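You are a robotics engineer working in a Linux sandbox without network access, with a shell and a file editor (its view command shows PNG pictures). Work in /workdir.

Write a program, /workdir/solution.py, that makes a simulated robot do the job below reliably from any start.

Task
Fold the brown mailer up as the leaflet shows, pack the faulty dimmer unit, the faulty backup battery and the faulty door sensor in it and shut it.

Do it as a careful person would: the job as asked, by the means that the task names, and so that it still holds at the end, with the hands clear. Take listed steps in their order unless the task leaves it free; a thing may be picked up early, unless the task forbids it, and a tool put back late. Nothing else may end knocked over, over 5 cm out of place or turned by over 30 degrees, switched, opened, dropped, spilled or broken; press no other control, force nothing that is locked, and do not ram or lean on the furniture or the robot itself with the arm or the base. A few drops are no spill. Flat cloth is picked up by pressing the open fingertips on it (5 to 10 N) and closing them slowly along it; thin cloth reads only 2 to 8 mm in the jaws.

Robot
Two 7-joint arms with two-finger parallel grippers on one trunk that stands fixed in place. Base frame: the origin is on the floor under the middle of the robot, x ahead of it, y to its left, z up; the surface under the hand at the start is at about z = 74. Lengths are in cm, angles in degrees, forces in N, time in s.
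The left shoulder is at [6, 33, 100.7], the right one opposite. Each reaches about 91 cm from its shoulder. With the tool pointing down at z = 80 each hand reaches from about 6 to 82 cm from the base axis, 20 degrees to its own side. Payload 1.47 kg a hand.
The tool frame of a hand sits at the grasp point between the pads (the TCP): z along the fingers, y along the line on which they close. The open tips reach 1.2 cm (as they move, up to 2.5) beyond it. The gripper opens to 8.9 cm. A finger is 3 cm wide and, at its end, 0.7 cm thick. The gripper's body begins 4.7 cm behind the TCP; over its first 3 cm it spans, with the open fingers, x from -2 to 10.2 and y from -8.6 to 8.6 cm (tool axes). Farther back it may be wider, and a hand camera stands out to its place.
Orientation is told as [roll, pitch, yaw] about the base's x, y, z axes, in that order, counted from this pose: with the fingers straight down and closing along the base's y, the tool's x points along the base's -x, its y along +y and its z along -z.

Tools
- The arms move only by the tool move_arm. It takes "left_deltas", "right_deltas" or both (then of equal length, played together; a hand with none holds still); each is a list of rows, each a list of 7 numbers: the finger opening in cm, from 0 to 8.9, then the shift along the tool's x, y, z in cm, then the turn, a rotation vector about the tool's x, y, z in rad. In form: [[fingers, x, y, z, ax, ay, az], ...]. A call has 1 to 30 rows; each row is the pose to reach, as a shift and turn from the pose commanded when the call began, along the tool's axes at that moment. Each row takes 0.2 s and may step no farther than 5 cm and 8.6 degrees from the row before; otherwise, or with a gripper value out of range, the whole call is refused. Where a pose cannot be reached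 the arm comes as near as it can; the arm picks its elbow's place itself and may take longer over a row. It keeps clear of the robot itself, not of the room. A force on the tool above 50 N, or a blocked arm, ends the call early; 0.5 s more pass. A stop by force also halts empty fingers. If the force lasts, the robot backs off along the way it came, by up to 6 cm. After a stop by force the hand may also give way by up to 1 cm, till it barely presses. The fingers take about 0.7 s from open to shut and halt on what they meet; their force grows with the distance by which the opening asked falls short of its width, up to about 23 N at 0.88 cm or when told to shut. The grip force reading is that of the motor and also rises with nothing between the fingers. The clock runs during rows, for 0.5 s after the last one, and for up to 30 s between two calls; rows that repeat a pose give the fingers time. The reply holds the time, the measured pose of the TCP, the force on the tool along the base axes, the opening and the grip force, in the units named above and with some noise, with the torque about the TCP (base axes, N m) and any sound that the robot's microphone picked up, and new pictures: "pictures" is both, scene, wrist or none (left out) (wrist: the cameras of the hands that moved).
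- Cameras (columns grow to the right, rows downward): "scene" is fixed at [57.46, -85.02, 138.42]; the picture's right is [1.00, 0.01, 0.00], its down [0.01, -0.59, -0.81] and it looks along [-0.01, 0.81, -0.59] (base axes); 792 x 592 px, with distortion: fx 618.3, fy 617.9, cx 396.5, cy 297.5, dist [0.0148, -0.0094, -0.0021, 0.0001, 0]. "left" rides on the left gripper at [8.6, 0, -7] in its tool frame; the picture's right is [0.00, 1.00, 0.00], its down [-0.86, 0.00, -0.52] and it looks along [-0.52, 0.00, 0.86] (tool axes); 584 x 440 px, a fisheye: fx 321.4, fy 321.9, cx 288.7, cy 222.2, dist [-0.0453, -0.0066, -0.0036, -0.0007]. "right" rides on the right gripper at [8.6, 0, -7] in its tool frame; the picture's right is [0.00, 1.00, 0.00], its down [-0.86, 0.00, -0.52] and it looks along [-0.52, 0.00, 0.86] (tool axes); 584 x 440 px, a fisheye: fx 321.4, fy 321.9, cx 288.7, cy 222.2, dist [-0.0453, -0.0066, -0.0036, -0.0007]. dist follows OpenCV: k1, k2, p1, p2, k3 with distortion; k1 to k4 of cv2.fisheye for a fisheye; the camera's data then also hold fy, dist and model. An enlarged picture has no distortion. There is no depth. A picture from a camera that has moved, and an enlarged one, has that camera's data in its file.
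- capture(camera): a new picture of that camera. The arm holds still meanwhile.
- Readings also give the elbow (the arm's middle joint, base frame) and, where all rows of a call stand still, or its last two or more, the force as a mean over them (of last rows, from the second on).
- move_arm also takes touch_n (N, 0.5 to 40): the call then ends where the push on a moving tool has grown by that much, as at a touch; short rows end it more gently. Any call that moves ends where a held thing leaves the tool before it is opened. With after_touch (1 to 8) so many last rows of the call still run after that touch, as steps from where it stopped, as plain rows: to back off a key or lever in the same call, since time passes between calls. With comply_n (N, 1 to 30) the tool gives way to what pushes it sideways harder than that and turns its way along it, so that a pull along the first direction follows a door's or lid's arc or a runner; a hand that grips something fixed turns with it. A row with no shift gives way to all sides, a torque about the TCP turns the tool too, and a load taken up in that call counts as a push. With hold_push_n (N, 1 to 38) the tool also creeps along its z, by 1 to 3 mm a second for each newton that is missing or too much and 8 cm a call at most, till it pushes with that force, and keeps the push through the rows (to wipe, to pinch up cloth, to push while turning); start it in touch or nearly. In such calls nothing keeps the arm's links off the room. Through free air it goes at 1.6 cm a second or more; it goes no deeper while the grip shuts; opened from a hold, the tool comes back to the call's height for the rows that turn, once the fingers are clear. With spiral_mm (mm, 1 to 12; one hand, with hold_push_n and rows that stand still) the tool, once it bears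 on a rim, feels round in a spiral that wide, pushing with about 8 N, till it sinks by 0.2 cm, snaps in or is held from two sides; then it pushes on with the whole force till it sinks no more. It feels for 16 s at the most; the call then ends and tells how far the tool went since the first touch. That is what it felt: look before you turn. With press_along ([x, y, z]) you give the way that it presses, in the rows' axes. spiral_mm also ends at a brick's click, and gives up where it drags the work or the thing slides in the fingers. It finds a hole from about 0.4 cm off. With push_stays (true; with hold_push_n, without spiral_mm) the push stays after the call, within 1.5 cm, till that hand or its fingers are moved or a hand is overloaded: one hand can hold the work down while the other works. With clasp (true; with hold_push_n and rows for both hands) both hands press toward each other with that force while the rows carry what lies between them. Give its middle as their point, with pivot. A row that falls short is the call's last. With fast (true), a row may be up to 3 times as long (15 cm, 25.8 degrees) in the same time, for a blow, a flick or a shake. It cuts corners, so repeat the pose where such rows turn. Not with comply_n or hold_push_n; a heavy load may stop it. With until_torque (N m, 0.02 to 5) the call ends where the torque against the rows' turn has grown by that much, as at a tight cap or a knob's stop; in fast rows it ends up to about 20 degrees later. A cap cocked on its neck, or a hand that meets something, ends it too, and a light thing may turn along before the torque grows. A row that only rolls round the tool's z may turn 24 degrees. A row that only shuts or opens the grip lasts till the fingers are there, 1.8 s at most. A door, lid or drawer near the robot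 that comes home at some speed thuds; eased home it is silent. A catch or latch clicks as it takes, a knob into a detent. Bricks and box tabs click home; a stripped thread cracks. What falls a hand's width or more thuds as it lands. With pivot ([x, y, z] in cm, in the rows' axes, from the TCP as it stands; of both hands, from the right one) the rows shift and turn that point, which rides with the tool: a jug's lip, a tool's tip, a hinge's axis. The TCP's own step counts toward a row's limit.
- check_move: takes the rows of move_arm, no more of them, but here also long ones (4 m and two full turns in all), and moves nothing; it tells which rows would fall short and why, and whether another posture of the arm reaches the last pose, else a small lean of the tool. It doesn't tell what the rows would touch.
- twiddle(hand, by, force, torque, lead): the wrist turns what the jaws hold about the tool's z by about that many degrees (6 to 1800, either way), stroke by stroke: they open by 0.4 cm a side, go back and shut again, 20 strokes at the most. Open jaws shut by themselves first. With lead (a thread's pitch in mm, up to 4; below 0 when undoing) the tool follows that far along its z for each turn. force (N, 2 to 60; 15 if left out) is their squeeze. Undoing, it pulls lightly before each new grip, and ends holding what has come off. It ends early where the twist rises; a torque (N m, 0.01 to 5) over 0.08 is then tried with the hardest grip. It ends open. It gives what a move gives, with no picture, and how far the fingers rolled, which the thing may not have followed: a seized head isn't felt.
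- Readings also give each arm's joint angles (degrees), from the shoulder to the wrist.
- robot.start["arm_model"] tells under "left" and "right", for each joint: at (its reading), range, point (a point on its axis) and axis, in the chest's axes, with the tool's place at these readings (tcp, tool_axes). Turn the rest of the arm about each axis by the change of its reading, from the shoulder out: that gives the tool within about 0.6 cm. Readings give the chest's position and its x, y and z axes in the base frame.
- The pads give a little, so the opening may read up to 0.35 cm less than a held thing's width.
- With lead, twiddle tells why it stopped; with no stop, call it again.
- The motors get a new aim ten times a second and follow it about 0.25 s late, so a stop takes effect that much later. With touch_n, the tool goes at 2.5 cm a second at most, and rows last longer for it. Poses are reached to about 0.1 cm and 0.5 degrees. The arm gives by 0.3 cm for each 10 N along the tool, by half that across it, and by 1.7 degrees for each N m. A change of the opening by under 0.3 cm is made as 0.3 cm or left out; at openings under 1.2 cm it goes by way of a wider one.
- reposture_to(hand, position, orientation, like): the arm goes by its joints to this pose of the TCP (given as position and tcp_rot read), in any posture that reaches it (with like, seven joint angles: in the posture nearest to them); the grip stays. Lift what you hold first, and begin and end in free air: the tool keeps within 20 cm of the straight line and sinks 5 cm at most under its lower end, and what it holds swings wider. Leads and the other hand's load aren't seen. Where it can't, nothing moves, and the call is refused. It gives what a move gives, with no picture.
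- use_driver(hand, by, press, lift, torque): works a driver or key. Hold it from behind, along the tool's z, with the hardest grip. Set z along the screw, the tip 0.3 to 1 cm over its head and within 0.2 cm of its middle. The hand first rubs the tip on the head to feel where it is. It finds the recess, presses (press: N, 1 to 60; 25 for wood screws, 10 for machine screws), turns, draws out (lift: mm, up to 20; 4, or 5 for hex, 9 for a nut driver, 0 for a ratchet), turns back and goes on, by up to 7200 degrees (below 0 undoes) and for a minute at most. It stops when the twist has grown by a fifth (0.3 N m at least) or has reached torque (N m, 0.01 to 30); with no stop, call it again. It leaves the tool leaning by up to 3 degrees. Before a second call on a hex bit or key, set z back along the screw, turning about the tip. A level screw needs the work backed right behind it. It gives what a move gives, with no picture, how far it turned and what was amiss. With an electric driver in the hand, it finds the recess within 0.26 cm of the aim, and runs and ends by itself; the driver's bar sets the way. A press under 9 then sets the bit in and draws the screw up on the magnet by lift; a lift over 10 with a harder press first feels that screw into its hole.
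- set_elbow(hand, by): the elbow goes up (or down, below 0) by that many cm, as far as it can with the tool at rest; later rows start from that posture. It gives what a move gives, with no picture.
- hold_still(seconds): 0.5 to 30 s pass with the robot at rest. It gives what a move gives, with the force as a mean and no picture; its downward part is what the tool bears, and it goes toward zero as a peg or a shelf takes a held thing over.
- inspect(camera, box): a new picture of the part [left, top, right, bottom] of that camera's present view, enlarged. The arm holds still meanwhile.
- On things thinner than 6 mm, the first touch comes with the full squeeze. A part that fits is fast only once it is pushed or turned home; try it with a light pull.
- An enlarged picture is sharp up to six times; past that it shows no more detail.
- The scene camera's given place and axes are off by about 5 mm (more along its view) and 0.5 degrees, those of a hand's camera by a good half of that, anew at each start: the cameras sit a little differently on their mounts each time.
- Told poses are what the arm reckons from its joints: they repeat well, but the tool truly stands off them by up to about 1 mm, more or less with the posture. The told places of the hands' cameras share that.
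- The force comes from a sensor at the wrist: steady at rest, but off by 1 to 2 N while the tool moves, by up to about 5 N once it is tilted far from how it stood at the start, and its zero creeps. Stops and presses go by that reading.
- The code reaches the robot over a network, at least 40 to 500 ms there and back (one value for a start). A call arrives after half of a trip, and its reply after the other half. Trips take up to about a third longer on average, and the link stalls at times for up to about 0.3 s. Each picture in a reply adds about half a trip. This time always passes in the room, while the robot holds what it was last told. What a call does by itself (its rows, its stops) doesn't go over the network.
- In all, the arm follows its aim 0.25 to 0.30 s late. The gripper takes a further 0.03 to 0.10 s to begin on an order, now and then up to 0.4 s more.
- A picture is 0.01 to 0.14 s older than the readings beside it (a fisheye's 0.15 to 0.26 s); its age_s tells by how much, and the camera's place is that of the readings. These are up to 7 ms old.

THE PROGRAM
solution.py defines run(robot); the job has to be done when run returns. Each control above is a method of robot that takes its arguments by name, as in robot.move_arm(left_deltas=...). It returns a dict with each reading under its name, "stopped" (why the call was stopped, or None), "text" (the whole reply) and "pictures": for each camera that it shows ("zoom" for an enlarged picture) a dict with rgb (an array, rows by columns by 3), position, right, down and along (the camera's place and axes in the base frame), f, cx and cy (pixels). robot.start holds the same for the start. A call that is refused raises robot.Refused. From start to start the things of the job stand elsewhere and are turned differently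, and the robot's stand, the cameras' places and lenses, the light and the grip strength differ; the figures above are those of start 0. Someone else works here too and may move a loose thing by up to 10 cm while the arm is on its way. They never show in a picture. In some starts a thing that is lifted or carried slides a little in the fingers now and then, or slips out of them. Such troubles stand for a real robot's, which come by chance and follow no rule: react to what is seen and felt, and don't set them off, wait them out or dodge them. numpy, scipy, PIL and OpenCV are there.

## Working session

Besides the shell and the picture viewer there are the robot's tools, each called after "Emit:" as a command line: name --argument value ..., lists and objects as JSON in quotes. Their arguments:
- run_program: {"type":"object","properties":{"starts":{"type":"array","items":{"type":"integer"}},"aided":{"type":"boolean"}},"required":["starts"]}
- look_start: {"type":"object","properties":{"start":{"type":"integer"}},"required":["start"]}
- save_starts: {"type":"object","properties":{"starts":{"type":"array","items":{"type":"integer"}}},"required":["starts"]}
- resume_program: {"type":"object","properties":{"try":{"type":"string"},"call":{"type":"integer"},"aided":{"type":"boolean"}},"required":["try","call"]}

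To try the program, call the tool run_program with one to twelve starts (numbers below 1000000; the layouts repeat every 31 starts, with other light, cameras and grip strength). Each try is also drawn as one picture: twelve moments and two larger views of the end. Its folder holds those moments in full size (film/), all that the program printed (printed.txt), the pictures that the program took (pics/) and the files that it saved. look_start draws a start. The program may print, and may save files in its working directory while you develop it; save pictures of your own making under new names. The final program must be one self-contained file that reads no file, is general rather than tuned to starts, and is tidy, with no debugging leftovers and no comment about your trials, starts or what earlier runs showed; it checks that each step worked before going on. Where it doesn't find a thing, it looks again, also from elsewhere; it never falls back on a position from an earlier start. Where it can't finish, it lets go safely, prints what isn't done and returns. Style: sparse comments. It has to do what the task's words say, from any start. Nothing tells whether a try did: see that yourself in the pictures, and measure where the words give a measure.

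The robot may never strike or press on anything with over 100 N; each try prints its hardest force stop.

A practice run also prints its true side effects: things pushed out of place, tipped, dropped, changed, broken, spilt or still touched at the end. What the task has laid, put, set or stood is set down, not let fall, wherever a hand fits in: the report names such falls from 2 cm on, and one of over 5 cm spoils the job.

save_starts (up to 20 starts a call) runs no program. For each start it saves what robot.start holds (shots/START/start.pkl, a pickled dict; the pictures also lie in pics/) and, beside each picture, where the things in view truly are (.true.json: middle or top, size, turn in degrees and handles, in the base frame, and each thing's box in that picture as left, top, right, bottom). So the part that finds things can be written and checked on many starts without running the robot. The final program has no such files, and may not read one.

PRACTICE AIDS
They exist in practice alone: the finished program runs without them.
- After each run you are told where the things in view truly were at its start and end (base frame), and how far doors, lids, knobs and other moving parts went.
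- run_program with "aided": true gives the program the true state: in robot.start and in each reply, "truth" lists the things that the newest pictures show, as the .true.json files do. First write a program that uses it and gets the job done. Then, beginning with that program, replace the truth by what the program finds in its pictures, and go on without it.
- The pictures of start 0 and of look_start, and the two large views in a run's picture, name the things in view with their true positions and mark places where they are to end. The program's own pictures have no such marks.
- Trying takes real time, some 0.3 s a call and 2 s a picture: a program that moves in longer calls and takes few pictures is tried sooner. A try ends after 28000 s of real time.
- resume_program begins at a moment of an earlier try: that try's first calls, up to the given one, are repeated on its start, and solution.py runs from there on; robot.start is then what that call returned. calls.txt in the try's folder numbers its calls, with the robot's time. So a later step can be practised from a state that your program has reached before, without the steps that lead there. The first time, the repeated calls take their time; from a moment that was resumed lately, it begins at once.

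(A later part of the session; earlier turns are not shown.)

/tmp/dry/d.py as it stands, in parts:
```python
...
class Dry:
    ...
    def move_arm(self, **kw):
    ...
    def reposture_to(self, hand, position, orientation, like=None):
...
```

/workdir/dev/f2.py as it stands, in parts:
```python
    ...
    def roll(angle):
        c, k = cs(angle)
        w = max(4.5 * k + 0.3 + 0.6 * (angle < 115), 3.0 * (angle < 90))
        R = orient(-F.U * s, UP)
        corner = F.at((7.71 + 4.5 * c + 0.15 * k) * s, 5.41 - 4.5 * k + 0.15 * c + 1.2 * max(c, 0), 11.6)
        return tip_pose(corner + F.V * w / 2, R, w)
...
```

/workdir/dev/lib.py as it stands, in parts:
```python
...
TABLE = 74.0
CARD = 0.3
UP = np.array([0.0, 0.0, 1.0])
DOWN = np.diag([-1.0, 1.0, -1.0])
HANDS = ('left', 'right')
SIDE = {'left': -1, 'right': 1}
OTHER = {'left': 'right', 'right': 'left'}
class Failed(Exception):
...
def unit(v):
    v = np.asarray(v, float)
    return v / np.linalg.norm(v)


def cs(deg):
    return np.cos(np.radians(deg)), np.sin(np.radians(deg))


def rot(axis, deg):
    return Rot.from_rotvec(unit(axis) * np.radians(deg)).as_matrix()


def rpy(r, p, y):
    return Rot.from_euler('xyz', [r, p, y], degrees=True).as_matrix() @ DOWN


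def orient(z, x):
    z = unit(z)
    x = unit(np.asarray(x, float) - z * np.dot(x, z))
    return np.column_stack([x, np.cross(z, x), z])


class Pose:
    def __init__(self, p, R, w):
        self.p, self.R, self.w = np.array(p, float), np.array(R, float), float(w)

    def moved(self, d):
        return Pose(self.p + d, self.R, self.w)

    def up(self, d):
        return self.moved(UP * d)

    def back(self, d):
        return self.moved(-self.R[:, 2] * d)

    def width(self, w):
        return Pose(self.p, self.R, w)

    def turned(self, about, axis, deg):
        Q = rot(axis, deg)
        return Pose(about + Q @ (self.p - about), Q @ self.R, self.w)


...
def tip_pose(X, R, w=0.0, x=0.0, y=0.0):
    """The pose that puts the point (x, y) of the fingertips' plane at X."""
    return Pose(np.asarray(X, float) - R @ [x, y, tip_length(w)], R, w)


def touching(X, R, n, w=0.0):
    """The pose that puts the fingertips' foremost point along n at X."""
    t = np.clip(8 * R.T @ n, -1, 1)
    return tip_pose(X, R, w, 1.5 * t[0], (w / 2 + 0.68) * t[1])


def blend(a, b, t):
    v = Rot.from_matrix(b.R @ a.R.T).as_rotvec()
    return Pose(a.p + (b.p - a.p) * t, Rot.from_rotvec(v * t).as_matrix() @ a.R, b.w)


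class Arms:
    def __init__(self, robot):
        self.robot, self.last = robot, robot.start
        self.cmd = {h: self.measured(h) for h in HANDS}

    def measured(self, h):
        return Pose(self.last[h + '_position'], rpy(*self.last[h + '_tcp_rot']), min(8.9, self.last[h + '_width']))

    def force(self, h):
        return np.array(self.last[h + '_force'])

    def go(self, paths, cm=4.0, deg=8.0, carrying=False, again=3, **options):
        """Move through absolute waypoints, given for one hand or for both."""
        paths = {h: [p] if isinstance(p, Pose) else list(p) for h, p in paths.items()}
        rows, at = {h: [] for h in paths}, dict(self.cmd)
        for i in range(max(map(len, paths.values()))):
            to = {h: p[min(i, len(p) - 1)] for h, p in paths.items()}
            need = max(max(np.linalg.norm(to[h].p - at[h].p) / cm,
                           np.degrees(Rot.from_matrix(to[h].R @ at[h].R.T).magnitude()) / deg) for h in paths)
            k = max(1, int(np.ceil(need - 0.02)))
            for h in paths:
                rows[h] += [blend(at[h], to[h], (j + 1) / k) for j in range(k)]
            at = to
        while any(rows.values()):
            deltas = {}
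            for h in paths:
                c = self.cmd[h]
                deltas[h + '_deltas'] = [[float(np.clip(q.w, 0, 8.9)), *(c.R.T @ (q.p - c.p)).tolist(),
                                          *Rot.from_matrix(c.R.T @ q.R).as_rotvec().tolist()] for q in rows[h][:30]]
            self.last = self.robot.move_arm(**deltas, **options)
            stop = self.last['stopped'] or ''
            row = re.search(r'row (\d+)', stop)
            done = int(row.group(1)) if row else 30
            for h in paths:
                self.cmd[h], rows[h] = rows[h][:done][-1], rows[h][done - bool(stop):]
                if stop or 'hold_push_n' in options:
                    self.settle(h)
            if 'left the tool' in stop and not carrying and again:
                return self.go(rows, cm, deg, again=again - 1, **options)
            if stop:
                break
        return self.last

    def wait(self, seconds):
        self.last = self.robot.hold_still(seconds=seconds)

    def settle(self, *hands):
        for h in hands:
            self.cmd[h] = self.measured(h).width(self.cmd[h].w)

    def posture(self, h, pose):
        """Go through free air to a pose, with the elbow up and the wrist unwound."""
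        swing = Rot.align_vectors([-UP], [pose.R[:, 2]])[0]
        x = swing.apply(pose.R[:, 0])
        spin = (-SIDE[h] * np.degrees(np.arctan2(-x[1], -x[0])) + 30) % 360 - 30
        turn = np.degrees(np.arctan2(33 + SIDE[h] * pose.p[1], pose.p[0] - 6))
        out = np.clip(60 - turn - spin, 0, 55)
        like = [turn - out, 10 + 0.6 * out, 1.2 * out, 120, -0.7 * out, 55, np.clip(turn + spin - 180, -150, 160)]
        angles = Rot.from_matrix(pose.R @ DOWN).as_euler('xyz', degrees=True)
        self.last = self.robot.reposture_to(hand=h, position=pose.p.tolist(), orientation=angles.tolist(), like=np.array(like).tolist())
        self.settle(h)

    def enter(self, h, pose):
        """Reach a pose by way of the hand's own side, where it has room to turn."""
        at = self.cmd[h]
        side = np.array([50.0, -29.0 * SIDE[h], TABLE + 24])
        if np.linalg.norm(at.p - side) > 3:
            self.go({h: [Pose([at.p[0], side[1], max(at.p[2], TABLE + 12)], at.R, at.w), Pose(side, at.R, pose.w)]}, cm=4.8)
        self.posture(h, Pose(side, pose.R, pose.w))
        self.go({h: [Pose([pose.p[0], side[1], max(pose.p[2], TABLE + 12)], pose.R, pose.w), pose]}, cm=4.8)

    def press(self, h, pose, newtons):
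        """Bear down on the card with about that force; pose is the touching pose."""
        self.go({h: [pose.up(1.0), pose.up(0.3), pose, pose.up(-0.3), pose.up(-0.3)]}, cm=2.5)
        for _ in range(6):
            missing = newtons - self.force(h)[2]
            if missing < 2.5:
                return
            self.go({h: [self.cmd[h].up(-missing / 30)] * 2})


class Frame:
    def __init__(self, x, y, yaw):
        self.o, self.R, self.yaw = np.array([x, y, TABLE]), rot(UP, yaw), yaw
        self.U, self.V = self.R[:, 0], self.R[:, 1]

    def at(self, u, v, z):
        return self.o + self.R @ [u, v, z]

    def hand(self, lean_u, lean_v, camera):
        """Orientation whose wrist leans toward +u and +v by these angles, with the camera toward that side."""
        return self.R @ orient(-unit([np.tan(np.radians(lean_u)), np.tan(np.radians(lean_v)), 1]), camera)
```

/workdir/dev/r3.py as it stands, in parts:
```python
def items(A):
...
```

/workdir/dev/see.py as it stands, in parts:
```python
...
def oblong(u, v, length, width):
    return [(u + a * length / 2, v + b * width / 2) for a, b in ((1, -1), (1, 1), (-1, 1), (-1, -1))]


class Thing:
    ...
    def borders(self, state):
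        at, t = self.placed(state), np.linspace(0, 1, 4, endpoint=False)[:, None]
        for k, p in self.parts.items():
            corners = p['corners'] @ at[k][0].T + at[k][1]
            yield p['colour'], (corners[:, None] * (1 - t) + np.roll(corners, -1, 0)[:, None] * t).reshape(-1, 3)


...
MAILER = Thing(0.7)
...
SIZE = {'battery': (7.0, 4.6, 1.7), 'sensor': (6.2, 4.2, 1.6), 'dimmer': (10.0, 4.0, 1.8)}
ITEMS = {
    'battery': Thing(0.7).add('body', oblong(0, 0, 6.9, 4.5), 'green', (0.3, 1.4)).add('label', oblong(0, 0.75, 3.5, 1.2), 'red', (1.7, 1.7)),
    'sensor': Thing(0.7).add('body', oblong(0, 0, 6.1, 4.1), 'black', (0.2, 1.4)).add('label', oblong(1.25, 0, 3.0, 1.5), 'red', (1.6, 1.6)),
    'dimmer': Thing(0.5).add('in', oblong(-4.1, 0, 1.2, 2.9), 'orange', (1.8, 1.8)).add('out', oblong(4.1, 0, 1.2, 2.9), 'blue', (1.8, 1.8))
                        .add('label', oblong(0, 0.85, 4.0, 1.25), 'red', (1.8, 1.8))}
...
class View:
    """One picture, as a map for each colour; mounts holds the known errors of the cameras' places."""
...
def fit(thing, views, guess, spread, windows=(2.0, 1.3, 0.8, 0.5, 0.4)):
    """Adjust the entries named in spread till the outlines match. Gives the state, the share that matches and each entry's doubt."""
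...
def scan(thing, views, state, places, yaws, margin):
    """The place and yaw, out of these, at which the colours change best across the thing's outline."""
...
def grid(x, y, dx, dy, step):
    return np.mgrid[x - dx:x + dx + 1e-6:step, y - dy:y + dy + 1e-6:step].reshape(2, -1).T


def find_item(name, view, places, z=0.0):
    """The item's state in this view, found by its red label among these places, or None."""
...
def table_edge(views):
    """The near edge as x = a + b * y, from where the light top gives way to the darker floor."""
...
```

```bash
cd /workdir; mkdir -p dev/old; cp dev/lib.py dev/f1.py dev/f2.py dev/see.py dev/dbg.py dev/old/; mv dev/e?.py dev/r[1-6].py dev/lib0.py dev/old/
python3 - <<'E'
import re
s=open('/workdir/dev/lib.py').read()
a=s.index('class Arms:'); b=s.index('class Frame:')
new='''class Arms:
    def __init__(self, robot):
        self.robot, self.last = robot, robot.start
        self.cmd = {h: self.measured(h) for h in HANDS}

    def measured(self, h):
        return Pose(self.last[h + '_position'], rpy(*self.last[h + '_tcp_rot']), min(8.9, self.last[h + '_width']))

    def force(self, h):
        return np.array(self.last[h + '_force'])

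    def go(self, paths, cm=4.0, deg=8.0, carrying=False, again=3, **options):
        """Move through absolute waypoints, given for one hand or for both. Gives the reason of an early stop."""
        paths = {h: [p] if isinstance(p, Pose) else list(p) for h, p in paths.items()}
        rows, at, stop = {h: [] for h in paths}, dict(self.cmd), ''
        for i in range(max(map(len, paths.values()))):
            to = {h: p[min(i, len(p) - 1)] for h, p in paths.items()}
            need = max(max(np.linalg.norm(to[h].p - at[h].p) / cm,
                           np.degrees(Rot.from_matrix(to[h].R @ at[h].R.T).magnitude()) / deg) for h in paths)
            k = max(1, int(np.ceil(need - 0.02)))
            for h in paths:
                rows[h] += [blend(at[h], to[h], (j + 1) / k) for j in range(k)]
            at = to
        while any(rows.values()) and not stop:
            deltas = {}
            for h in paths:
                c = self.cmd[h]
                deltas[h + '_deltas'] = [[float(np.clip(q.w, 0, 8.9)), *(c.R.T @ (q.p - c.p)).tolist(),
                                          *Rot.from_matrix(c.R.T @ q.R).as_rotvec().tolist()] for q in rows[h][:30]]
            self.last = self.robot.move_arm(**deltas, **options)
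            self.clicks += self.last['text'].count('click')
            stop = self.last['stopped'] or ''
            row = re.search(r'row (\\d+)', stop)
            done = int(row.group(1)) if row else 30
            for h in paths:
                self.cmd[h], rows[h] = rows[h][:done][-1], rows[h][done - bool(stop):]
                astray = 'out of reach' in self.last['text'] and np.linalg.norm(self.measured(h).p - self.cmd[h].p) > 2.5
                if stop or astray:
                    self.settle(h)
                if astray and not stop:
                    raise Failed(f'the {h} hand cannot reach its place')
        if 'left the tool' in stop:
            return stop if carrying or not again else self.go(rows, cm, deg, again=again - 1, **options)
        if stop and 'as much as was asked' not in stop:
            raise Failed(stop)
        return stop

    def wait(self, seconds):
        self.last = self.robot.hold_still(seconds=seconds)

    def settle(self, h):
        self.cmd[h] = self.measured(h).width(self.cmd[h].w)

    def posture(self, h, pose):
        """Go through free air to a pose, with the elbow up and the wrist unwound."""
        swing = Rot.align_vectors([-UP], [pose.R[:, 2]])[0]
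        x = swing.apply(pose.R[:, 0])
        spin = (-SIDE[h] * np.degrees(np.arctan2(-x[1], -x[0])) + 30) % 360 - 30
        turn = np.degrees(np.arctan2(33 + SIDE[h] * pose.p[1], pose.p[0] - 6))
        out = np.clip(60 - turn - spin, 0, 55)
        like = [turn - out, 10 + 0.6 * out, 1.2 * out, 120, -0.7 * out, 55, np.clip(turn + spin - 180, -150, 160)]
        angles = Rot.from_matrix(pose.R @ DOWN).as_euler('xyz', degrees=True)
        self.last = self.robot.reposture_to(hand=h, position=pose.p.tolist(), orientation=angles.tolist(), like=np.array(like).tolist())
        self.settle(h)

    def aside(self, h, R=None, w=8.9):
        """Bring a hand to its own side, where it has room to turn; by default its camera then faces the mailer."""
        at = self.cmd[h]
        pose = Pose([52, -34 * SIDE[h], TABLE + 25], rot([1, 0, 0], 15 * SIDE[h]) @ downward(h, 270) if R is None else R, w)
        if np.linalg.norm(at.p - pose.p) > 1 or abs(at.w - w) > 0.2:
            self.go({h: [Pose([at.p[0], pose.p[1], max(at.p[2], TABLE + 12)], at.R, at.w), Pose(pose.p, at.R, w)]}, cm=4.8)
        if np.abs(at.R - pose.R).max() > 0.02:
            self.posture(h, pose)

    def enter(self, h, pose):
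        self.aside(h, pose.R, pose.w)
        self.go({h: [Pose([min(pose.p[0], 70), self.cmd[h].p[1], max(pose.p[2], TABLE + 12)], pose.R, pose.w), pose]}, cm=4.8)

    def press(self, h, pose, newtons):
        """Bear down with about that force; pose is the touching pose."""
        self.go({h: [pose.up(1.0), pose.up(0.3), pose, pose.up(-0.3), pose.up(-0.3)]}, cm=2.5)
        for _ in range(6):
            missing = newtons - self.force(h)[2]
            if missing < 2.5:
                return
            self.go({h: [self.cmd[h].up(-min(missing / 30, 0.7))] * 2})
        raise Failed('nothing bears the hand')


'''
s=s[:a]+new+s[b:]
s=s.replace("self.robot, self.last = robot, robot.start\n","self.robot, self.last, self.clicks = robot, robot.start, 0\n")
s=s.replace('''class Pose:''','''def downward(h, spin):
    """Fingers down; the camera stands toward the robot at spin 0, toward the other hand at 90, outward at 270."""
    return orient(-UP, [-cs(spin)[0], SIDE[h] * cs(spin)[1], 0])


def wrap(deg, period=360):
    return (deg + period / 2) % period - period / 2


class Pose:''')
open('/workdir/dev/lib.py','w').write(s)
E
cat > dev/cell.py <<'E'


class Cell(Arms):
    """The arms, and what the cameras have shown of the mailer, the items and the table's edge."""

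    def __init__(self, robot):
        super().__init__(robot)
        self.mounts, self.box, self.loose, self.items, self.edge = {}, {}, {}, {}, None

    def views(self, *cameras):
        self.wait(0.5)
        return [View(c, self.robot.capture(camera=c)['pictures'][c], self.mounts) for c in cameras or CAMERAS]

    def tour(self, stops):
        views = []
        for x, y, spin in stops:
            self.go({h: Pose([x, -y * SIDE[h], TABLE + 27], downward(h, spin), 8.9) for h in HANDS})
            views += self.views(*HANDS)
        return views + self.views('scene')

    def survey(self):
        """Find the flat blank, and with it as a target the errors of the cameras' mounts; then the edge and the items."""
        stops = [(58, 26, 90), (62, 22, 180), (56, 20, 270)]
        views = [View(c, self.robot.start['pictures'][c], self.mounts) for c in CAMERAS]
        spread = {(c, k): (0.8, 0.5)[k // 3] if c == 'scene' else 0.35 for c in CAMERAS for k in range(6)}
        for _ in range(3):
            views += self.tour(stops)
            _, rough = scan(MAILER, views[-5:], dict(x=60, y=0, yaw=0), grid(60, 0, 22, 30, 2), np.arange(0, 360, 6), 1.5)
            state, share, _ = fit(MAILER, views, rough, dict(spread, x=2, y=2, yaw=5), (3.0, 2.0, 1.3, 0.8, 0.5, 0.4))
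            note('survey', share, *[f'{c}:' + ','.join(f'{state[c, k]:.2f}' for k in range(6)) for c in CAMERAS]) #dev
            if share > 0.55:
                self.mounts.update({k: state.pop(k) for k in spread})
                self.box, self.edge = state, table_edge(views)
                note('edge', self.edge); versus(self, 'survey', state, share) #dev
                if self.edge is not None:
                    for name in ITEMS:
                        self.find(name, views)
                    return
            views, stops = [], stops[::-1]
        raise Failed('the flat mailer was not found')

    def find(self, name, views):
        """Bring an item's place up to date; if these views do not show it, look from elsewhere."""
        places = grid(self.edge[0] + 25, 0, 25, 62, 0.7)
        for stop in ((55, 30, 90), (64, 26, 20), (58, 36, 200), (62, 20, 130), (58, 22, 270), None):
            seen = [(item, view) for view in views for item in [find_item(name, view, places)] if item]
            if seen:
                best = max(seen, key=lambda pair: pair[0]['share'] - np.linalg.norm(pair[1].place - spot(pair[0])) / 200)[0]
                agree = [view for item, view in seen if np.linalg.norm(spot(item) - spot(best)) < 1.5]
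                self.items[name] = fit(ITEMS[name], agree, best, dict(x=1, y=1, yaw=10), (0.6, 0.4, 0.4))[0]
                versus(self, name, self.items[name], best['share'], len(agree)) #dev
                return self.items[name]
            if stop:
                for h in HANDS:
                    self.aside(h, downward(h, stop[2]))
                views = self.tour([(stop[0], stop[1] + 8 * bool(self.loose), stop[2])])
        raise Failed(f'the {name} was not found')

    def expect(self, doubt, angles):
        self.box.update(angles)
        self.loose.update(dict.fromkeys(angles, doubt))

    def look(self):
        """Bring the mailer's place and its loose creases up to date."""
        views = self.seen = self.views()
        spread = dict(self.loose, x=1, y=1, yaw=3)
        keep(self) #dev
        state, share, self.doubt = fit(MAILER, views, self.box, spread)
        if share < 0.45:
            _, rough = scan(MAILER, views, self.box, grid(state['x'], state['y'], 12, 12, 1.5), self.box['yaw'] + np.arange(-45, 46, 5), 1.2)
            other = fit(MAILER, views, rough, spread)
            if other[1] > share + 0.08:
                state, share, self.doubt = other
        versus(self, 'look', state, share) #dev
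        if share < 0.15:
            raise Failed('the mailer is lost from sight')
        self.box = state
        return Frame(state['x'], state['y'], state['yaw'])
E
cat > dev/s0.py <<'E'


def spot(state):
    return np.array([state['x'], state['y'], TABLE])


def hand_for(state):
    return 'left' if state['y'] > 0 else 'right'


def from_shoulder(state):
    return np.array([state['x'] - 6, state['y'] + 33 * SIDE[hand_for(state)], 0])


def footprint(name, state, beyond=0.0, length=None):
    (long, wide, _), Q = SIZE[name], rot(UP, state['yaw'])[:2, :2]
    return np.array(oblong(0, 0, length or long, wide + 2 * beyond)) @ Q.T + spot(state)[:2]


def gap(a, b):
    """The distance between two convex outlines along the edge normal that parts them best."""
    normals = [unit(e[::-1] * [1, -1]) for corners in (a, b) for e in corners - np.roll(corners, 1, 0)]
    return max(max((a @ n).min() - (b @ n).max(), (b @ n).min() - (a @ n).max()) for n in normals)


def room(A, name, outline, card=False):
    others = [footprint(k, state) for k, state in A.items.items() if k != name]
    others += [border[::4, :2] for _, border in MAILER.borders(A.box) if card]
    return min(gap(outline, other) for other in others)


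def finger_room(A, name, state):
    return room(A, name, footprint(name, state, 1.6, 3.2))


def grasp(centre, along, width, lean):
    """Fingers across a thing whose underside has its middle at centre; the wrist leans along the thing."""
    R = orient(-UP * cs(lean)[0] - along * cs(lean)[1], along)
    return tip_pose(centre + UP * (0.3 + 1.5 * abs(cs(lean)[1])), R, width)


def spin_for(state):
    return wrap(-SIDE[hand_for(state)] * state['yaw'] - 115, 180) + 115


def draw_near(A, name):
    """Pull an item that lies too far off for an upright hand, with the fingertips on its top."""
    item = A.items[name]
    h, away = hand_for(item), unit(from_shoulder(item))
    ways = [rot(UP, a) @ -away * (np.linalg.norm(from_shoulder(item)) - 67) / cs(a)[0] for a in range(-40, 41, 10)]
    way = max(ways, key=lambda d: min(3, room(A, name, footprint(name, item, 2) + d[:2], True)) - 0.2 * np.linalg.norm(d))
    top = touching(spot(item) + UP * SIZE[name][2], orient(away * cs(25)[1] - UP * cs(25)[0], [0, SIDE[h], 0]), -UP)
    A.enter(h, top.up(8))
    if np.linalg.norm(spot(A.find(name, A.views(h))) - spot(item)) < 1:
        A.go({h: top.up(1)})
        if A.go({h: top.up(-0.5)}, cm=0.25, touch_n=3):
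            A.go({h: [top.up(-0.25)] * 2})
            show(A, 'on top', h) #dev
            A.go({h: [top.up(-0.25).moved(way), top.moved(way).up(8)]}, cm=1.5)
        else:
            A.go({h: top.up(8)})
        A.find(name, A.views(h))


def take(A, name, lean):
    """Grip an item across its width where it lies now. Gives the hand and its pose."""
    width = SIZE[name][1]

    def grip(item):
        along = downward(hand_for(item), spin_for(item))[:, 0]
        return grasp(spot(item), along, width, lean).width(width + np.clip(2 * finger_room(A, name, item) - 0.4, 1.0, 3.0))
    for _ in range(8):
        item = A.items[name]
        h = hand_for(item)
        if np.linalg.norm(from_shoulder(item)) > 70:
            draw_near(A, name)
            continue
        A.enter(h, grip(item).up(8))
        pose = grip(A.find(name, A.views(h)))
        if np.linalg.norm(spot(A.items[name]) - spot(item)) > 2 or np.abs(pose.R - A.cmd[h].R).max() > 0.3:
            continue
        A.go({h: pose.up(2.6)})
        if not A.go({h: pose}, cm=0.5, touch_n=8):
            A.go({h: [pose.width(0)] * 4})
            show(A, 'taken', h) #dev
            if abs(A.measured(h).w - width) < 0.35:
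                return h, pose.width(0)
        release(A, h, pose.w, 8)
        A.find(name, A.views(h))
    raise Failed(f'the {name} could not be gripped')


def release(A, h, w, rise):
    free = A.cmd[h].width(w)
    A.go({h: [free] * 4 + [free.up(rise)]})


def swung(pose, turn, shift):
    """Waypoints that turn a pose about the upright while they shift it."""
    return [pose.turned(pose.p, UP, turn * t).moved(shift * t) for t in np.linspace(0, 1, int(abs(turn) / 45) + 2)[1:]]


def is_aside(A, name, state):
    corners = footprint(name, state)
    return (np.abs(corners[:, 1]).min() > 36.5 and abs(state['y']) < 52 and 4 < state['x'] - A.edge[0] < 30
            and np.linalg.norm(from_shoulder(state)) < 70 and finger_room(A, name, state) > 1.5)


def set_aside(A, name):
    h, grip = take(A, name, 0)
    item, s = A.items[name], SIDE[h]
    places = [dict(x=A.edge[0] + dx, y=-s * y, yaw=90) for y in (43, 50) for dx in range(9, 27, 2)]
    place = max(places, key=lambda p: is_aside(A, name, p) + min(4.5, room(A, name, footprint(name, p), True)))
    way = swung(grip.up(2.5), -s * (90 - spin_for(item)), spot(place) - spot(item))
    if not A.go({h: [grip.up(2.5)] + way + [way[-1].up(-1.5)]}, carrying=True):
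        A.go({h: way[-1].up(-2.6)}, cm=0.4, touch_n=4, carrying=True)
    show(A, 'put', h) #dev
    release(A, h, SIZE[name][1] + 2.5, 9)
    A.find(name, A.views(h, 'scene'))


def clear_table(A):
    """Move the items that lie in the way of the folding, or out of reach, to the sides."""
    for _ in range(10):
        waiting = [name for name in ITEMS if not is_aside(A, name, A.items[name])]
        if not waiting:
            return
        name = max(waiting, key=lambda k: min(1.5, finger_room(A, k, A.items[k])) + abs(A.items[k]['y']) / 100
                   - (np.linalg.norm(from_shoulder(A.items[k])) > 70) / 2)
        A.aside(OTHER[hand_for(A.items[name])])
        set_aside(A, name)
    raise Failed('the items could not be cleared aside')


def place_blank(A):
    """Slide the blank square to the table's edge, with its front wall jutting over."""
    goal = Frame(A.edge[0] + 7.2, 0, -90 - np.degrees(A.edge[1]))
    for _ in range(6):
        for h in HANDS:
            A.aside(h)
        F = A.look()
        for name in ITEMS:
            A.find(name, A.seen)
        clear_table(A)
        turn = wrap(goal.yaw - F.yaw)
        if abs(turn) < 1.5 and abs((F.o - goal.o) @ goal.V) < 0.35 and abs(F.o[1]) < 1.5:
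            return
        h = hand_for(A.box)
        v = min((5, 1, -4, 10, 15), key=lambda v: max(68, np.linalg.norm(F.at(0, v, 0)[:2] - [6, -33 * SIDE[h]])))
        pose = tip_pose(F.at(0, v, CARD), downward(h, 180 + SIDE[h] * turn / 2), 8.9)
        A.aside(OTHER[h])
        A.enter(h, pose.up(10))
        if np.linalg.norm(A.look().o - F.o) > 1:
            continue
        A.press(h, pose, 12)
        show(A, 'on blank', h) #dev
        held, way = A.cmd[h], []
        if abs(turn) > 10:
            way = swung(held, 0, goal.at(0, 15, 0) - F.at(0, 5, 0))
            way += [way[0].turned(goal.at(0, 15, 0), UP, turn * t / 6) for t in range(1, 7)]
        way.append(held.turned(F.o, UP, turn).moved(goal.o - F.o))
        A.go({h: way}, cm=2, deg=6)
        show(A, 'dragged', h) #dev
        A.go({h: [way[-1].up(0.6), way[-1].up(10)]}, cm=2)
    raise Failed('the blank could not be laid at the edge')
E
cat > dev/dbg.py <<'E'

import os, json, pickle, time
JOINTS = bool(os.environ.get("J"))
LOG = open('log.txt', 'w')
TRUTH, COUNT, KEPT = {}, {}, []


def to_rpy(R):
    return Rot.from_matrix(R @ DOWN).as_euler('xyz', degrees=True)


def note(*a):
    print(*[f'{x:.2f}' if isinstance(x, float) else x for x in a], file=LOG); LOG.flush()


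def show(A, tag='', hands=HANDS):
    r = A.last
    s = f"{tag} t={r['time_s']:.0f}"
    for h in ([hands] if isinstance(hands, str) else hands):
        m = A.measured(h)
        e = m.p - A.cmd[h].p
        ea = np.degrees(Rot.from_matrix(m.R @ A.cmd[h].R.T).magnitude())
        s += f" | {h[0].upper()}" + (f" e{np.linalg.norm(e):.1f} {ea:.0f}d" if np.linalg.norm(e) > 0.25 or ea > 1.2 else '')
        s += (' F' + ','.join(f'{a:.0f}' for a in r[h + '_force']) if np.abs(r[h + '_force']).max() > 2.5 else '') + f" w{r[h+'_width']:.2f}"
        if JOINTS:
            s += ' q' + ','.join(f'{a:.0f}' for a in r[h + '_joint angles'])
    if r['stopped']:
        s += ' STOP ' + (str(r['stopped'])[10:20] if 'as much as was asked' in r['stopped'] else str(r['stopped'])[:150])
    note(f'[{getattr(A.robot, "n", 0)}]', s)


PART = {'front wall': 'front', 'back wall': 'back', 'lid': 'lid', 'tuck flap': 'tuck'}
for _h in HANDS:
    PART.update({f'{_h} {a}': f'{_h} {b}' for a, b in (('front ear', 'front ear'), ('back ear', 'back ear'), ('lid wing', 'wing'), ('outer wall', 'outer'), ('wall top', 'top'), ('inner wall', 'inner'))})
short = lambda k: ''.join(w[0] for w in k.split()).capitalize() if ' ' in k else k


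def absorb(r):
    for t in r.get('truth') or []:
        n = t['name']
        if n == 'brown mailer':
            TRUTH.update(x=t['centre'][0], y=t['centre'][1], yaw=t['yaw'], tilt=t['tilt'], zz=t['centre'][2])
        elif 'now' in t and n[13:] in PART:
            TRUTH[PART[n[13:]]] = t['now']
        elif 'centre' in t:
            for name in ('battery', 'sensor', 'dimmer'):
                if name in n:
                    TRUTH[name] = dict(x=t['centre'][0], y=t['centre'][1], z=t['centre'][2], yaw=t['yaw'], tilt=t.get('tilt'))


def keep(A):
    KEPT.append(dict(count=dict(COUNT), guess=dict(A.box), loose=dict(A.loose), mounts=dict(A.mounts), truth=dict(TRUTH), call=A.robot.n, cmd={h: (A.cmd[h].p, A.cmd[h].R, A.cmd[h].w) for h in HANDS}))
    pickle.dump(KEPT, open('kept.pkl', 'wb'))


def versus(A, tag, state, *more):
    T = TRUTH.get(tag, {}) if tag in SIZE else TRUTH
    s = f"   {tag}[{A.robot.n}] {state['x']:.1f},{state['y']:.1f},{wrap(state['yaw']):.0f}"
    if 'x' in T:
        s += f" err {state['x'] - T['x']:.1f},{state['y'] - T['y']:.1f},{wrap(state['yaw'] - T['yaw']):.1f}" + (f" tilt{T['tilt']}" if T.get('tilt') else '')
    if tag not in SIZE:
        for k in PART.values():
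            if k in A.loose and abs(state.get(k, 0) - T.get(k, state.get(k, 0) + 9 * (not TRUTH))) > 2.5 or k in ('back', 'lid') and state.get(k, 0) > 10 or k not in A.loose and abs(state.get(k, 0) - T.get(k, state.get(k, 0))) > 4:
                s += f" {short(k)}={state.get(k, 0):.0f}" + (f"/{T[k]:.0f}" if k in T else '')
    note(s, *more)


SEEN = {}


def truth(A, tag='', cam='scene', full=False):
    if not A.robot.start.get('truth'):
        return
    A.robot.capture(camera=cam)
    now = {k: TRUTH[k] for k in PART.values() if k in TRUTH}
    ch = {k: v for k, v in now.items() if (abs(v) > 1.4 if full else abs(v - SEEN.get(k, 0)) > 1.9)}
    SEEN.update(ch)
    note('   T', tag, f"{TRUTH['x']},{TRUTH['y']},{TRUTH['yaw']:.0f}" + (f" tilt {TRUTH['tilt']}" if TRUTH['tilt'] else ''), ' '.join(f'{short(k)}={v:.0f}' for k, v in ch.items()))


def zoom_at(A, X, r=12):
    p = A.robot.start['pictures'].get('scene') or A.robot.capture(camera='scene')['pictures'].get('scene')
    d = np.array(X) - p['position']
    z = d @ p['along']
    u, v = p['cx'] + p['f'] * (d @ p['right']) / z, p['cy'] + p['f'] * (d @ p['down']) / z
    k = p['f'] * r / z
    return A.robot.inspect(camera='scene', box=[int(max(0, u - k * 1.33)), int(max(0, v - k)), int(min(792, u + k * 1.33)), int(min(592, v + k))])


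class Spy:
    def __init__(self, robot):
        self.robot, self.start, self.Refused, self.n = robot, robot.start, robot.Refused, 0
        absorb(robot.start)

    def __getattr__(self, k):
        def call(**kw):
            try:
                r = getattr(self.robot, k)(**kw)
            except self.Refused as e:
                note('     # REFUSED', self.n, k, str(e)[:200])
                raise
            self.n += 1
            absorb(r)
            for c in r.get('pictures') or {}:
                COUNT[c] = COUNT.get(c, 0) + 1
            if k not in ('capture', 'inspect'):
                for l in r['text'].split('\n'):
                    if l and not l.startswith(('left_', 'right_', 'time_s', 'chest', 'left joints', 'right joints', 'picture')) and 'as much as was asked' not in l:
                        note('     #', self.n, k, l[:130])
            return r
        return call
E
sed -i "s/^HANDS = ('left', 'right')/HANDS = ('left', 'right')\nCAMERAS = ('scene', *HANDS)/" dev/lib.py
cat > dev/m0.py <<'E'


def run(robot):
    A = Cell(Spy(robot))
    A.survey()
    clear_table(A)
    place_blank(A)
    note('PLACED', A.robot.n, A.last['time_s'])
E
cat > dev/lgs.sh <<'E'
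#!/bin/bash
# logs of the last N runs
for d in $(ls -d /workdir/runs/*/ | sort | tail -${1:-1}); do echo "== $(basename $d)"; grep -Ev "${2:-^$}" $d/log.txt | cut -c1-200; tail -4 $d/printed.txt | cut -c1-250; done
E
chmod +x dev/lgs.sh; dev/build.sh lib.py see.py dbg.py cell.py s0.py m0.py; python3 -c "import ast;ast.parse(open('solution.py').read())"; sed -i '/^wrap = /d' dev/tools.py
```

```text
(no output)
```

Emit:
run_program --starts '[0,2]' --aided true

```text
start 0: the program crashed; ended at 478 s after 298 calls; force stops 0; side effects: none; picture: runs/042_start0/film.png
truly, at the start (base frame, cm): brown mailer middle [59.4, -13.0, 74.1], turned -7.0 degrees; faulty dimmer unit middle [48.8, 17.3, 74.9], turned 123.0 degrees; brown mailer inside top [59.5, -12.6, 74.3], turned -7.0 degrees; faulty backup battery middle [74.1, 37.5, 74.8], turned 1.0 degrees; faulty door sensor middle [52.5, -38.4, 74.8], turned -176.0 degrees; brown mailer left front ear middle [47.5, -20.5, 74.1], turned to -0.0 degrees (shut 90.0, open 0.0); brown mailer left outer wall middle [47.0, -11.4, 74.1], turned to -0.0 degrees (shut 90.0, open 0.0); brown mailer left wall top middle [43.1, -10.9, 74.1], turned to -0.0 degrees (shut 90.0, open 0.0); brown mailer left inner wall middle [39.2, -10.4, 74.1], turned to -0.0 degrees (shut 90.0, open 0.0); brown mailer front wall middle [58.3, -21.9, 74.1], turned to 0.0 degrees (shut 90.0, open 0.0); brown mailer left lid wing middle [51.3, 6.1, 74.1], turned to 0.0 degrees (shut 90.0, open 0.0); brown mailer left back ear middle [49.7, -2.8, 74.1], turned to 0.0 degrees (shut 90.0, open 0.0); brown mailer tuck flap middle [62.7, 13.3, 74.1], turned to -0.0 degrees (shut 90.0, open 0.0); brown mailer back wall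 middle [60.6, -4.0, 74.1], turned to -0.0 degrees (shut 90.0, open 0.0); brown mailer lid middle [61.7, 4.8, 74.1], turned to -0.0 degrees (shut 90.0, open 0.0); brown mailer right front ear middle [69.1, -23.2, 74.1], turned to -0.0 degrees (shut 90.0, open 0.0)
truly, at the end (base frame, cm): brown mailer middle [52.3, -2.9, 74.1], turned -10.0 degrees; faulty dimmer unit middle [59.2, 42.9, 74.9], turned 90.0 degrees; brown mailer inside top [52.4, -2.5, 74.3], turned -10.0 degrees; faulty backup battery middle [49.2, 43.0, 74.8], turned -90.0 degrees; faulty door sensor middle [49.3, -42.9, 74.8], turned -90.0 degrees; brown mailer back wall middle [53.9, 6.0, 74.1], turned to -0.0 degrees (shut 90.0, open 0.0); brown mailer left back ear middle [43.1, 7.8, 74.2], turned to 0.7 degrees (shut 90.0, open 0.0); brown mailer front wall middle [50.8, -11.8, 74.2], turned to 0.1 degrees (shut 90.0, open 0.0); brown mailer left outer wall middle [40.0, -0.7, 74.2], turned to 0.0 degrees (shut 90.0, open 0.0); brown mailer right back ear middle [64.6, 4.0, 74.2], turned to 0.7 degrees (shut 90.0, open 0.0); brown mailer right outer wall middle [64.7, -5.0, 74.2], turned to 0.0 degrees (shut 90.0, open 0.0); brown mailer lid middle [55.4, 14.8, 74.2], turned to 0.0 degrees (shut 90.0, open 0.0); brown mailer left front ear middle [40.1, -9.8, 74.2], turned to 0.5 degrees (shut 90.0, open 0.0); brown mailer left wall top middle [36.1, -0.1, 74.1], turned to -0.1 degrees (shut 90.0, open 0.0); brown mailer right front ear middle [61.6, -13.5, 74.2], turned to 0.3 degrees (shut 90.0, open 0.0); brown mailer right wall top middle [68.6, -5.7, 74.2], turned to -0.0 degrees (shut 90.0, open 0.0)
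truly, parts that move: brown mailer left front ear turns from 90 (shut) to 0 (open) degrees: -0 at the start, -0 to 0.5 on the way, 0.5 at the end; brown mailer left outer wall turns from 90 (shut) to 0 (open) degrees: -0 at the start, -0 to 0.1 on the way, 0 at the end; brown mailer left wall top turns from 90 (shut) to 0 (open) degrees: -0 at the start, -0.2 to -0 on the way, -0.1 at the end; brown mailer left inner wall turns from 90 (shut) to 0 (open) degrees: -0 at the start, -0 to -0 on the way, -0 at the end; brown mailer front wall turns from 90 (shut) to 0 (open) degrees: 0 at the start, 0 to 0.2 on the way, 0.1 at the end; brown mailer left lid wing turns from 90 (shut) to 0 (open) degrees: 0 at the start, 0 to 0.4 on the way, 0.4 at the end; brown mailer left back ear turns from 90 (shut) to 0 (open) degrees: 0 at the start, 0 to 0.7 on the way, 0.7 at the end; brown mailer tuck flap turns from 90 (shut) to 0 (open) degrees: -0 at the start, -0 to -0 on the way, 0 at the end
Traceback (most recent call last):
  File "solution.py", line 824, in run
    place_blank(A)
    ~~~~~~~~~~~^^^
  File "solution.py", line 817, in place_blank
    raise Failed('the blank could not be laid at the edge')
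<run_path>.Failed: the blank could not be laid at the edge

start 2: the program crashed; ended at 2 s after 1 calls; force stops 0; side effects: none; picture: runs/042_start2/film.png
truly, at the start (base frame, cm): brown mailer middle [52.8, 7.9, 74.1], turned -107.0 degrees; faulty dimmer unit middle [81.6, 16.7, 74.9], turned -6.0 degrees; brown mailer inside top [53.1, 7.8, 74.3], turned -107.0 degrees; faulty backup battery middle [78.9, 36.0, 74.8], turned -28.0 degrees; faulty door sensor middle [69.6, -28.0, 74.8], turned 173.0 degrees; brown mailer right inner wall middle [46.6, -11.5, 74.1], turned to 0.0 degrees (shut 90.0, open 0.0); brown mailer right wall top middle [47.8, -7.8, 74.1], turned to 0.0 degrees (shut 90.0, open 0.0); brown mailer right outer wall middle [49.0, -4.0, 74.1], turned to -0.0 degrees (shut 90.0, open 0.0); brown mailer right front ear middle [41.0, 0.2, 74.1], turned to -0.0 degrees (shut 90.0, open 0.0); brown mailer right back ear middle [58.0, -5.1, 74.1], turned to 0.0 degrees (shut 90.0, open 0.0); brown mailer left inner wall middle [58.9, 27.4, 74.1], turned to 0.0 degrees (shut 90.0, open 0.0); brown mailer left wall top middle [57.7, 23.7, 74.1], turned to 0.0 degrees (shut 90.0, open 0.0); brown mailer left outer wall middle [56.5, 19.9, 74.1], turned to -0.0 degrees (shut 90.0, open 0.0); brown mailer left front ear middle [47.5, 21.0, 74.1], turned to -0.0 degrees (shut 90.0, open 0.0); brown mailer front wall middle [44.2, 10.7, 74.1], turned to -0.0 degrees (shut 90.0, open 0.0); brown mailer right lid wing middle [66.7, -7.4, 74.1], turned to 0.0 degrees (shut 90.0, open 0.0)
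truly, at the end (base frame, cm): brown mailer middle [52.8, 7.9, 74.1], turned -107.0 degrees; faulty dimmer unit middle [81.6, 16.7, 74.9], turned -6.0 degrees; brown mailer inside top [53.1, 7.8, 74.3], turned -107.0 degrees; faulty backup battery middle [78.9, 36.0, 74.8], turned -28.0 degrees; faulty door sensor middle [69.6, -28.0, 74.8], turned 173.0 degrees; brown mailer right inner wall middle [46.6, -11.5, 74.1], turned to 0.0 degrees (shut 90.0, open 0.0); brown mailer left inner wall middle [58.9, 27.4, 74.1], turned to 0.0 degrees (shut 90.0, open 0.0); brown mailer right wall top middle [47.8, -7.8, 74.1], turned to 0.0 degrees (shut 90.0, open 0.0); brown mailer left wall top middle [57.7, 23.7, 74.1], turned to 0.0 degrees (shut 90.0, open 0.0); brown mailer right outer wall middle [49.0, -4.0, 74.1], turned to -0.0 degrees (shut 90.0, open 0.0); brown mailer right back ear middle [58.0, -5.1, 74.1], turned to 0.0 degrees (shut 90.0, open 0.0); brown mailer left outer wall middle [56.5, 19.9, 74.1], turned to -0.0 degrees (shut 90.0, open 0.0); brown mailer left front ear middle [47.5, 21.0, 74.1], turned to -0.0 degrees (shut 90.0, open 0.0); brown mailer right lid wing middle [66.7, -7.4, 74.1], turned to 0.0 degrees (shut 90.0, open 0.0); brown mailer left back ear middle [64.5, 15.7, 74.1], turned to 0.0 degrees (shut 90.0, open 0.0); brown mailer right front ear middle [41.0, 0.2, 74.1], turned to -0.0 degrees (shut 90.0, open 0.0)
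truly, parts that move: brown mailer right inner wall turns from 90 (shut) to 0 (open) degrees: 0 at the start, 0 to 0 on the way, 0 at the end; brown mailer right wall top turns from 90 (shut) to 0 (open) degrees: 0 at the start, 0 to 0 on the way, 0 at the end; brown mailer right outer wall turns from 90 (shut) to 0 (open) degrees: -0 at the start, -0 to -0 on the way, -0 at the end; brown mailer right front ear turns from 90 (shut) to 0 (open) degrees: -0 at the start, -0 to -0 on the way, -0 at the end; brown mailer right back ear turns from 90 (shut) to 0 (open) degrees: 0 at the start, 0 to 0 on the way, 0 at the end; brown mailer left inner wall turns from 90 (shut) to 0 (open) degrees: 0 at the start, 0 to 0 on the way, 0 at the end; brown mailer left wall top turns from 90 (shut) to 0 (open) degrees: 0 at the start, 0 to 0 on the way, 0 at the end; brown mailer left outer wall turns from 90 (shut) to 0 (open) degrees: -0 at the start, -0 to -0 on the way, -0 at the end
Traceback (most recent call last):
  File "solution.py", line 822, in run
    A.survey()
    ~~~~~~~~^^
  File "solution.py", line 601, in survey
    views += self.tour(stops)
             ~~~~~~~~~^^^^^^^
  File "solution.py", line 591, in tour
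    self.go({h: Pose([x, -y * SIDE[h], TABLE + 27], downward(h, spin), 8.9) for h in HANDS})
    ~~~~~~~^^^^^^^^^^^^^^^^^^^^^^^^^^^^^^^^^^^^^^^^^^^^^^^^^^^^^^^^^^^^^^^^^^^^^^^^^^^^^^^^^
  File "solution.py", line 137, in go
    raise Failed(f'the {h} hand cannot reach its place')
<run_path>.Failed: the left hand cannot reach its place
```

```bash
cd /workdir; dev/lgs.sh 2
```

```text
== 042_start0
survey 0.92 scene:-0.09,0.24,-0.76,-0.34,0.18,-0.15 left:-0.15,0.30,-0.15,-0.02,-0.34,0.17 right:0.16,0.13,0.07,-0.09,0.23,0.10
edge [4.02440566e+01 4.40287085e-04]
   survey[14] 59.6,-13.0,-7 err 0.2,-0.0,-0.2 0.92
   battery[14] 74.2,37.7,2 err 0.1,0.2,0.5 1.00 3
   sensor[14] 52.6,-38.5,-176 err 0.1,-0.1,0.5 0.98 6
   dimmer[14] 48.9,17.3,123 err 0.1,0.0,0.3 1.00 9
   sensor[21] 52.5,-38.5,-176 err 0.0,-0.1,0.3 1.00 1
[24] taken t=40 | R w4.22
[26] put t=46 | R w4.22 STOP  row 3 (ri
   sensor[30] 49.4,-43.0,-90 err 0.1,-0.1,-0.3 1.00 1
   battery[37] 74.1,37.5,1 err -0.0,0.0,-0.1 1.00 1
[40] taken t=71 | L w4.60
[42] put t=77 | L w4.60 STOP  row 3 (le
   battery[46] 49.3,43.0,-90 err 0.1,0.0,0.3 1.00 1
   dimmer[51] 48.8,17.3,123 err -0.0,0.0,0.5 1.00 1
[54] taken t=93 | L w3.99
[56] put t=97 | L w3.99 STOP  row 3 (le
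   dimmer[60] 59.2,43.0,90 err 0.0,0.1,0.1 1.00 1
   look[66] 59.6,-13.0,-7 err 0.2,0.0,-0.2 0.88
   battery[74] 49.3,43.1,-90 err 0.1,0.1,-0.0 1.00 1
   sensor[74] 49.4,-43.0,-90 err 0.1,-0.1,-0.5 1.00 1
   dimmer[74] 59.4,43.4,90 err 0.2,0.5,-0.5 0.52 1
   look[83] 59.6,-13.0,-7 err 0.2,-0.0,-0.2 0.85
[86] on blank t=142 | R e0.7 0d F-3,-3,10 w8.93
[87] dragged t=149 | R e0.7 1d F4,0,7 w8.97
   look[94] 55.7,-7.4,-5 err 0.1,0.0,-0.0 0.88
   battery[102] 49.3,43.1,-90 err 0.1,0.1,0.2 1.00 1
   sensor[102] 49.5,-43.0,-90 err 0.2,-0.1,-0.4 1.00 1
   dimmer[120] 59.2,43.0,90 err 0.0,0.1,0.2 1.00 1
   look[129] 55.7,-7.4,-5 err 0.1,0.0,-0.0 0.88
[132] on blank t=218 | R e0.6 0d F-3,-3,11 w8.93
[133] dragged t=224 | R e0.7 1d F3,0,5 w9.01
   look[140] 54.4,-4.7,-3 err 0.1,0.0,-0.3 0.87
   battery[148] 49.3,43.1,-90 err 0.1,0.1,0.1 1.00 1
   sensor[148] 49.5,-43.0,-90 err 0.2,-0.1,-0.4 1.00 1
   dimmer[156] 59.3,43.0,90 err 0.1,0.1,0.1 1.00 1
   look[165] 54.4,-4.7,-3 err 0.1,0.0,-0.3 0.88
[168] on blank t=274 | R e0.5 0d F-4,-3,11 w8.93
[169] dragged t=280 | R e0.7 1d F3,-1,9 w9.01
   look[176] 53.0,-3.3,-5 err 0.1,0.0,0.0 0.86
   battery[184] 49.3,43.1,-90 err 0.1,0.1,0.1 1.00 1
   sensor[184] 49.4,-43.0,-90 err 0.1,-0.1,-0.4 1.00 1
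   dimmer[192] 59.3,43.0,90 err 0.1,0.1,0.2 1.00 1
   look[201] 53.0,-3.3,-5 err 0.1,0.0,0.0 0.87
[204] on blank t=327 | R e0.6 1d F-2,-2,11 w8.93
[205] dragged t=333 | R e0.6 1d F3,-1,8 w9.01
   look[212] 53.0,-2.9,-6 err 0.1,0.0,-0.3 0.86
   battery[220] 49.3,43.0,-90 err 0.1,0.0,0.2 1.00 1
   sensor[220] 49.5,-43.0,-91 err 0.2,-0.1,-0.6 1.00 1
   dimmer[238] 59.3,43.0,90 err 0.1,0.1,0.2 1.00 1
   look[247] 53.1,-2.9,-6 err 0.2,-0.0,-0.3 0.87
[250] on blank t=399 | R e0.6 0d F-2,-3,10 w8.93
[251] dragged t=406 | R e0.8 1d F3,-1,10 w9.01
   look[258] 52.1,-2.7,-8 err 0.1,0.1,-0.4 0.85
   battery[266] 49.3,43.1,-90 err 0.1,0.1,0.4 1.00 1
   sensor[266] 49.4,-43.0,-90 err 0.1,-0.1,-0.5 1.00 1
   dimmer[284] 59.3,43.1,90 err 0.1,0.2,0.3 1.00 1
   look[293] 52.1,-2.8,-8 err 0.1,0.0,-0.4 0.89
[296] on blank t=470 | R e0.7 0d F-4,-3,12 w8.93
[297] dragged t=476 | R e0.8 1d F3,-0,7 w8.97
    ~~~~~~~~~~~^^^
  File "solution.py", line 817, in place_blank
    raise Failed('the blank could not be laid at the edge')
<run_path>.Failed: the blank could not be laid at the edge
== 042_start2
     # 1 move_arm left hand out of reach, approached as far as the arm can: row 6 (row 6: joint 7 at its end (1 is at the shoulder); short by 0.4 cm
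    ~~~~~~~^^^^^^^^^^^^^^^^^^^^^^^^^^^^^^^^^^^^^^^^^^^^^^^^^^^^^^^^^^^^^^^^^^^^^^^^^^^^^^^^^
  File "solution.py", line 137, in go
    raise Failed(f'the {h} hand cannot reach its place')
<run_path>.Failed: the left hand cannot reach its place
```

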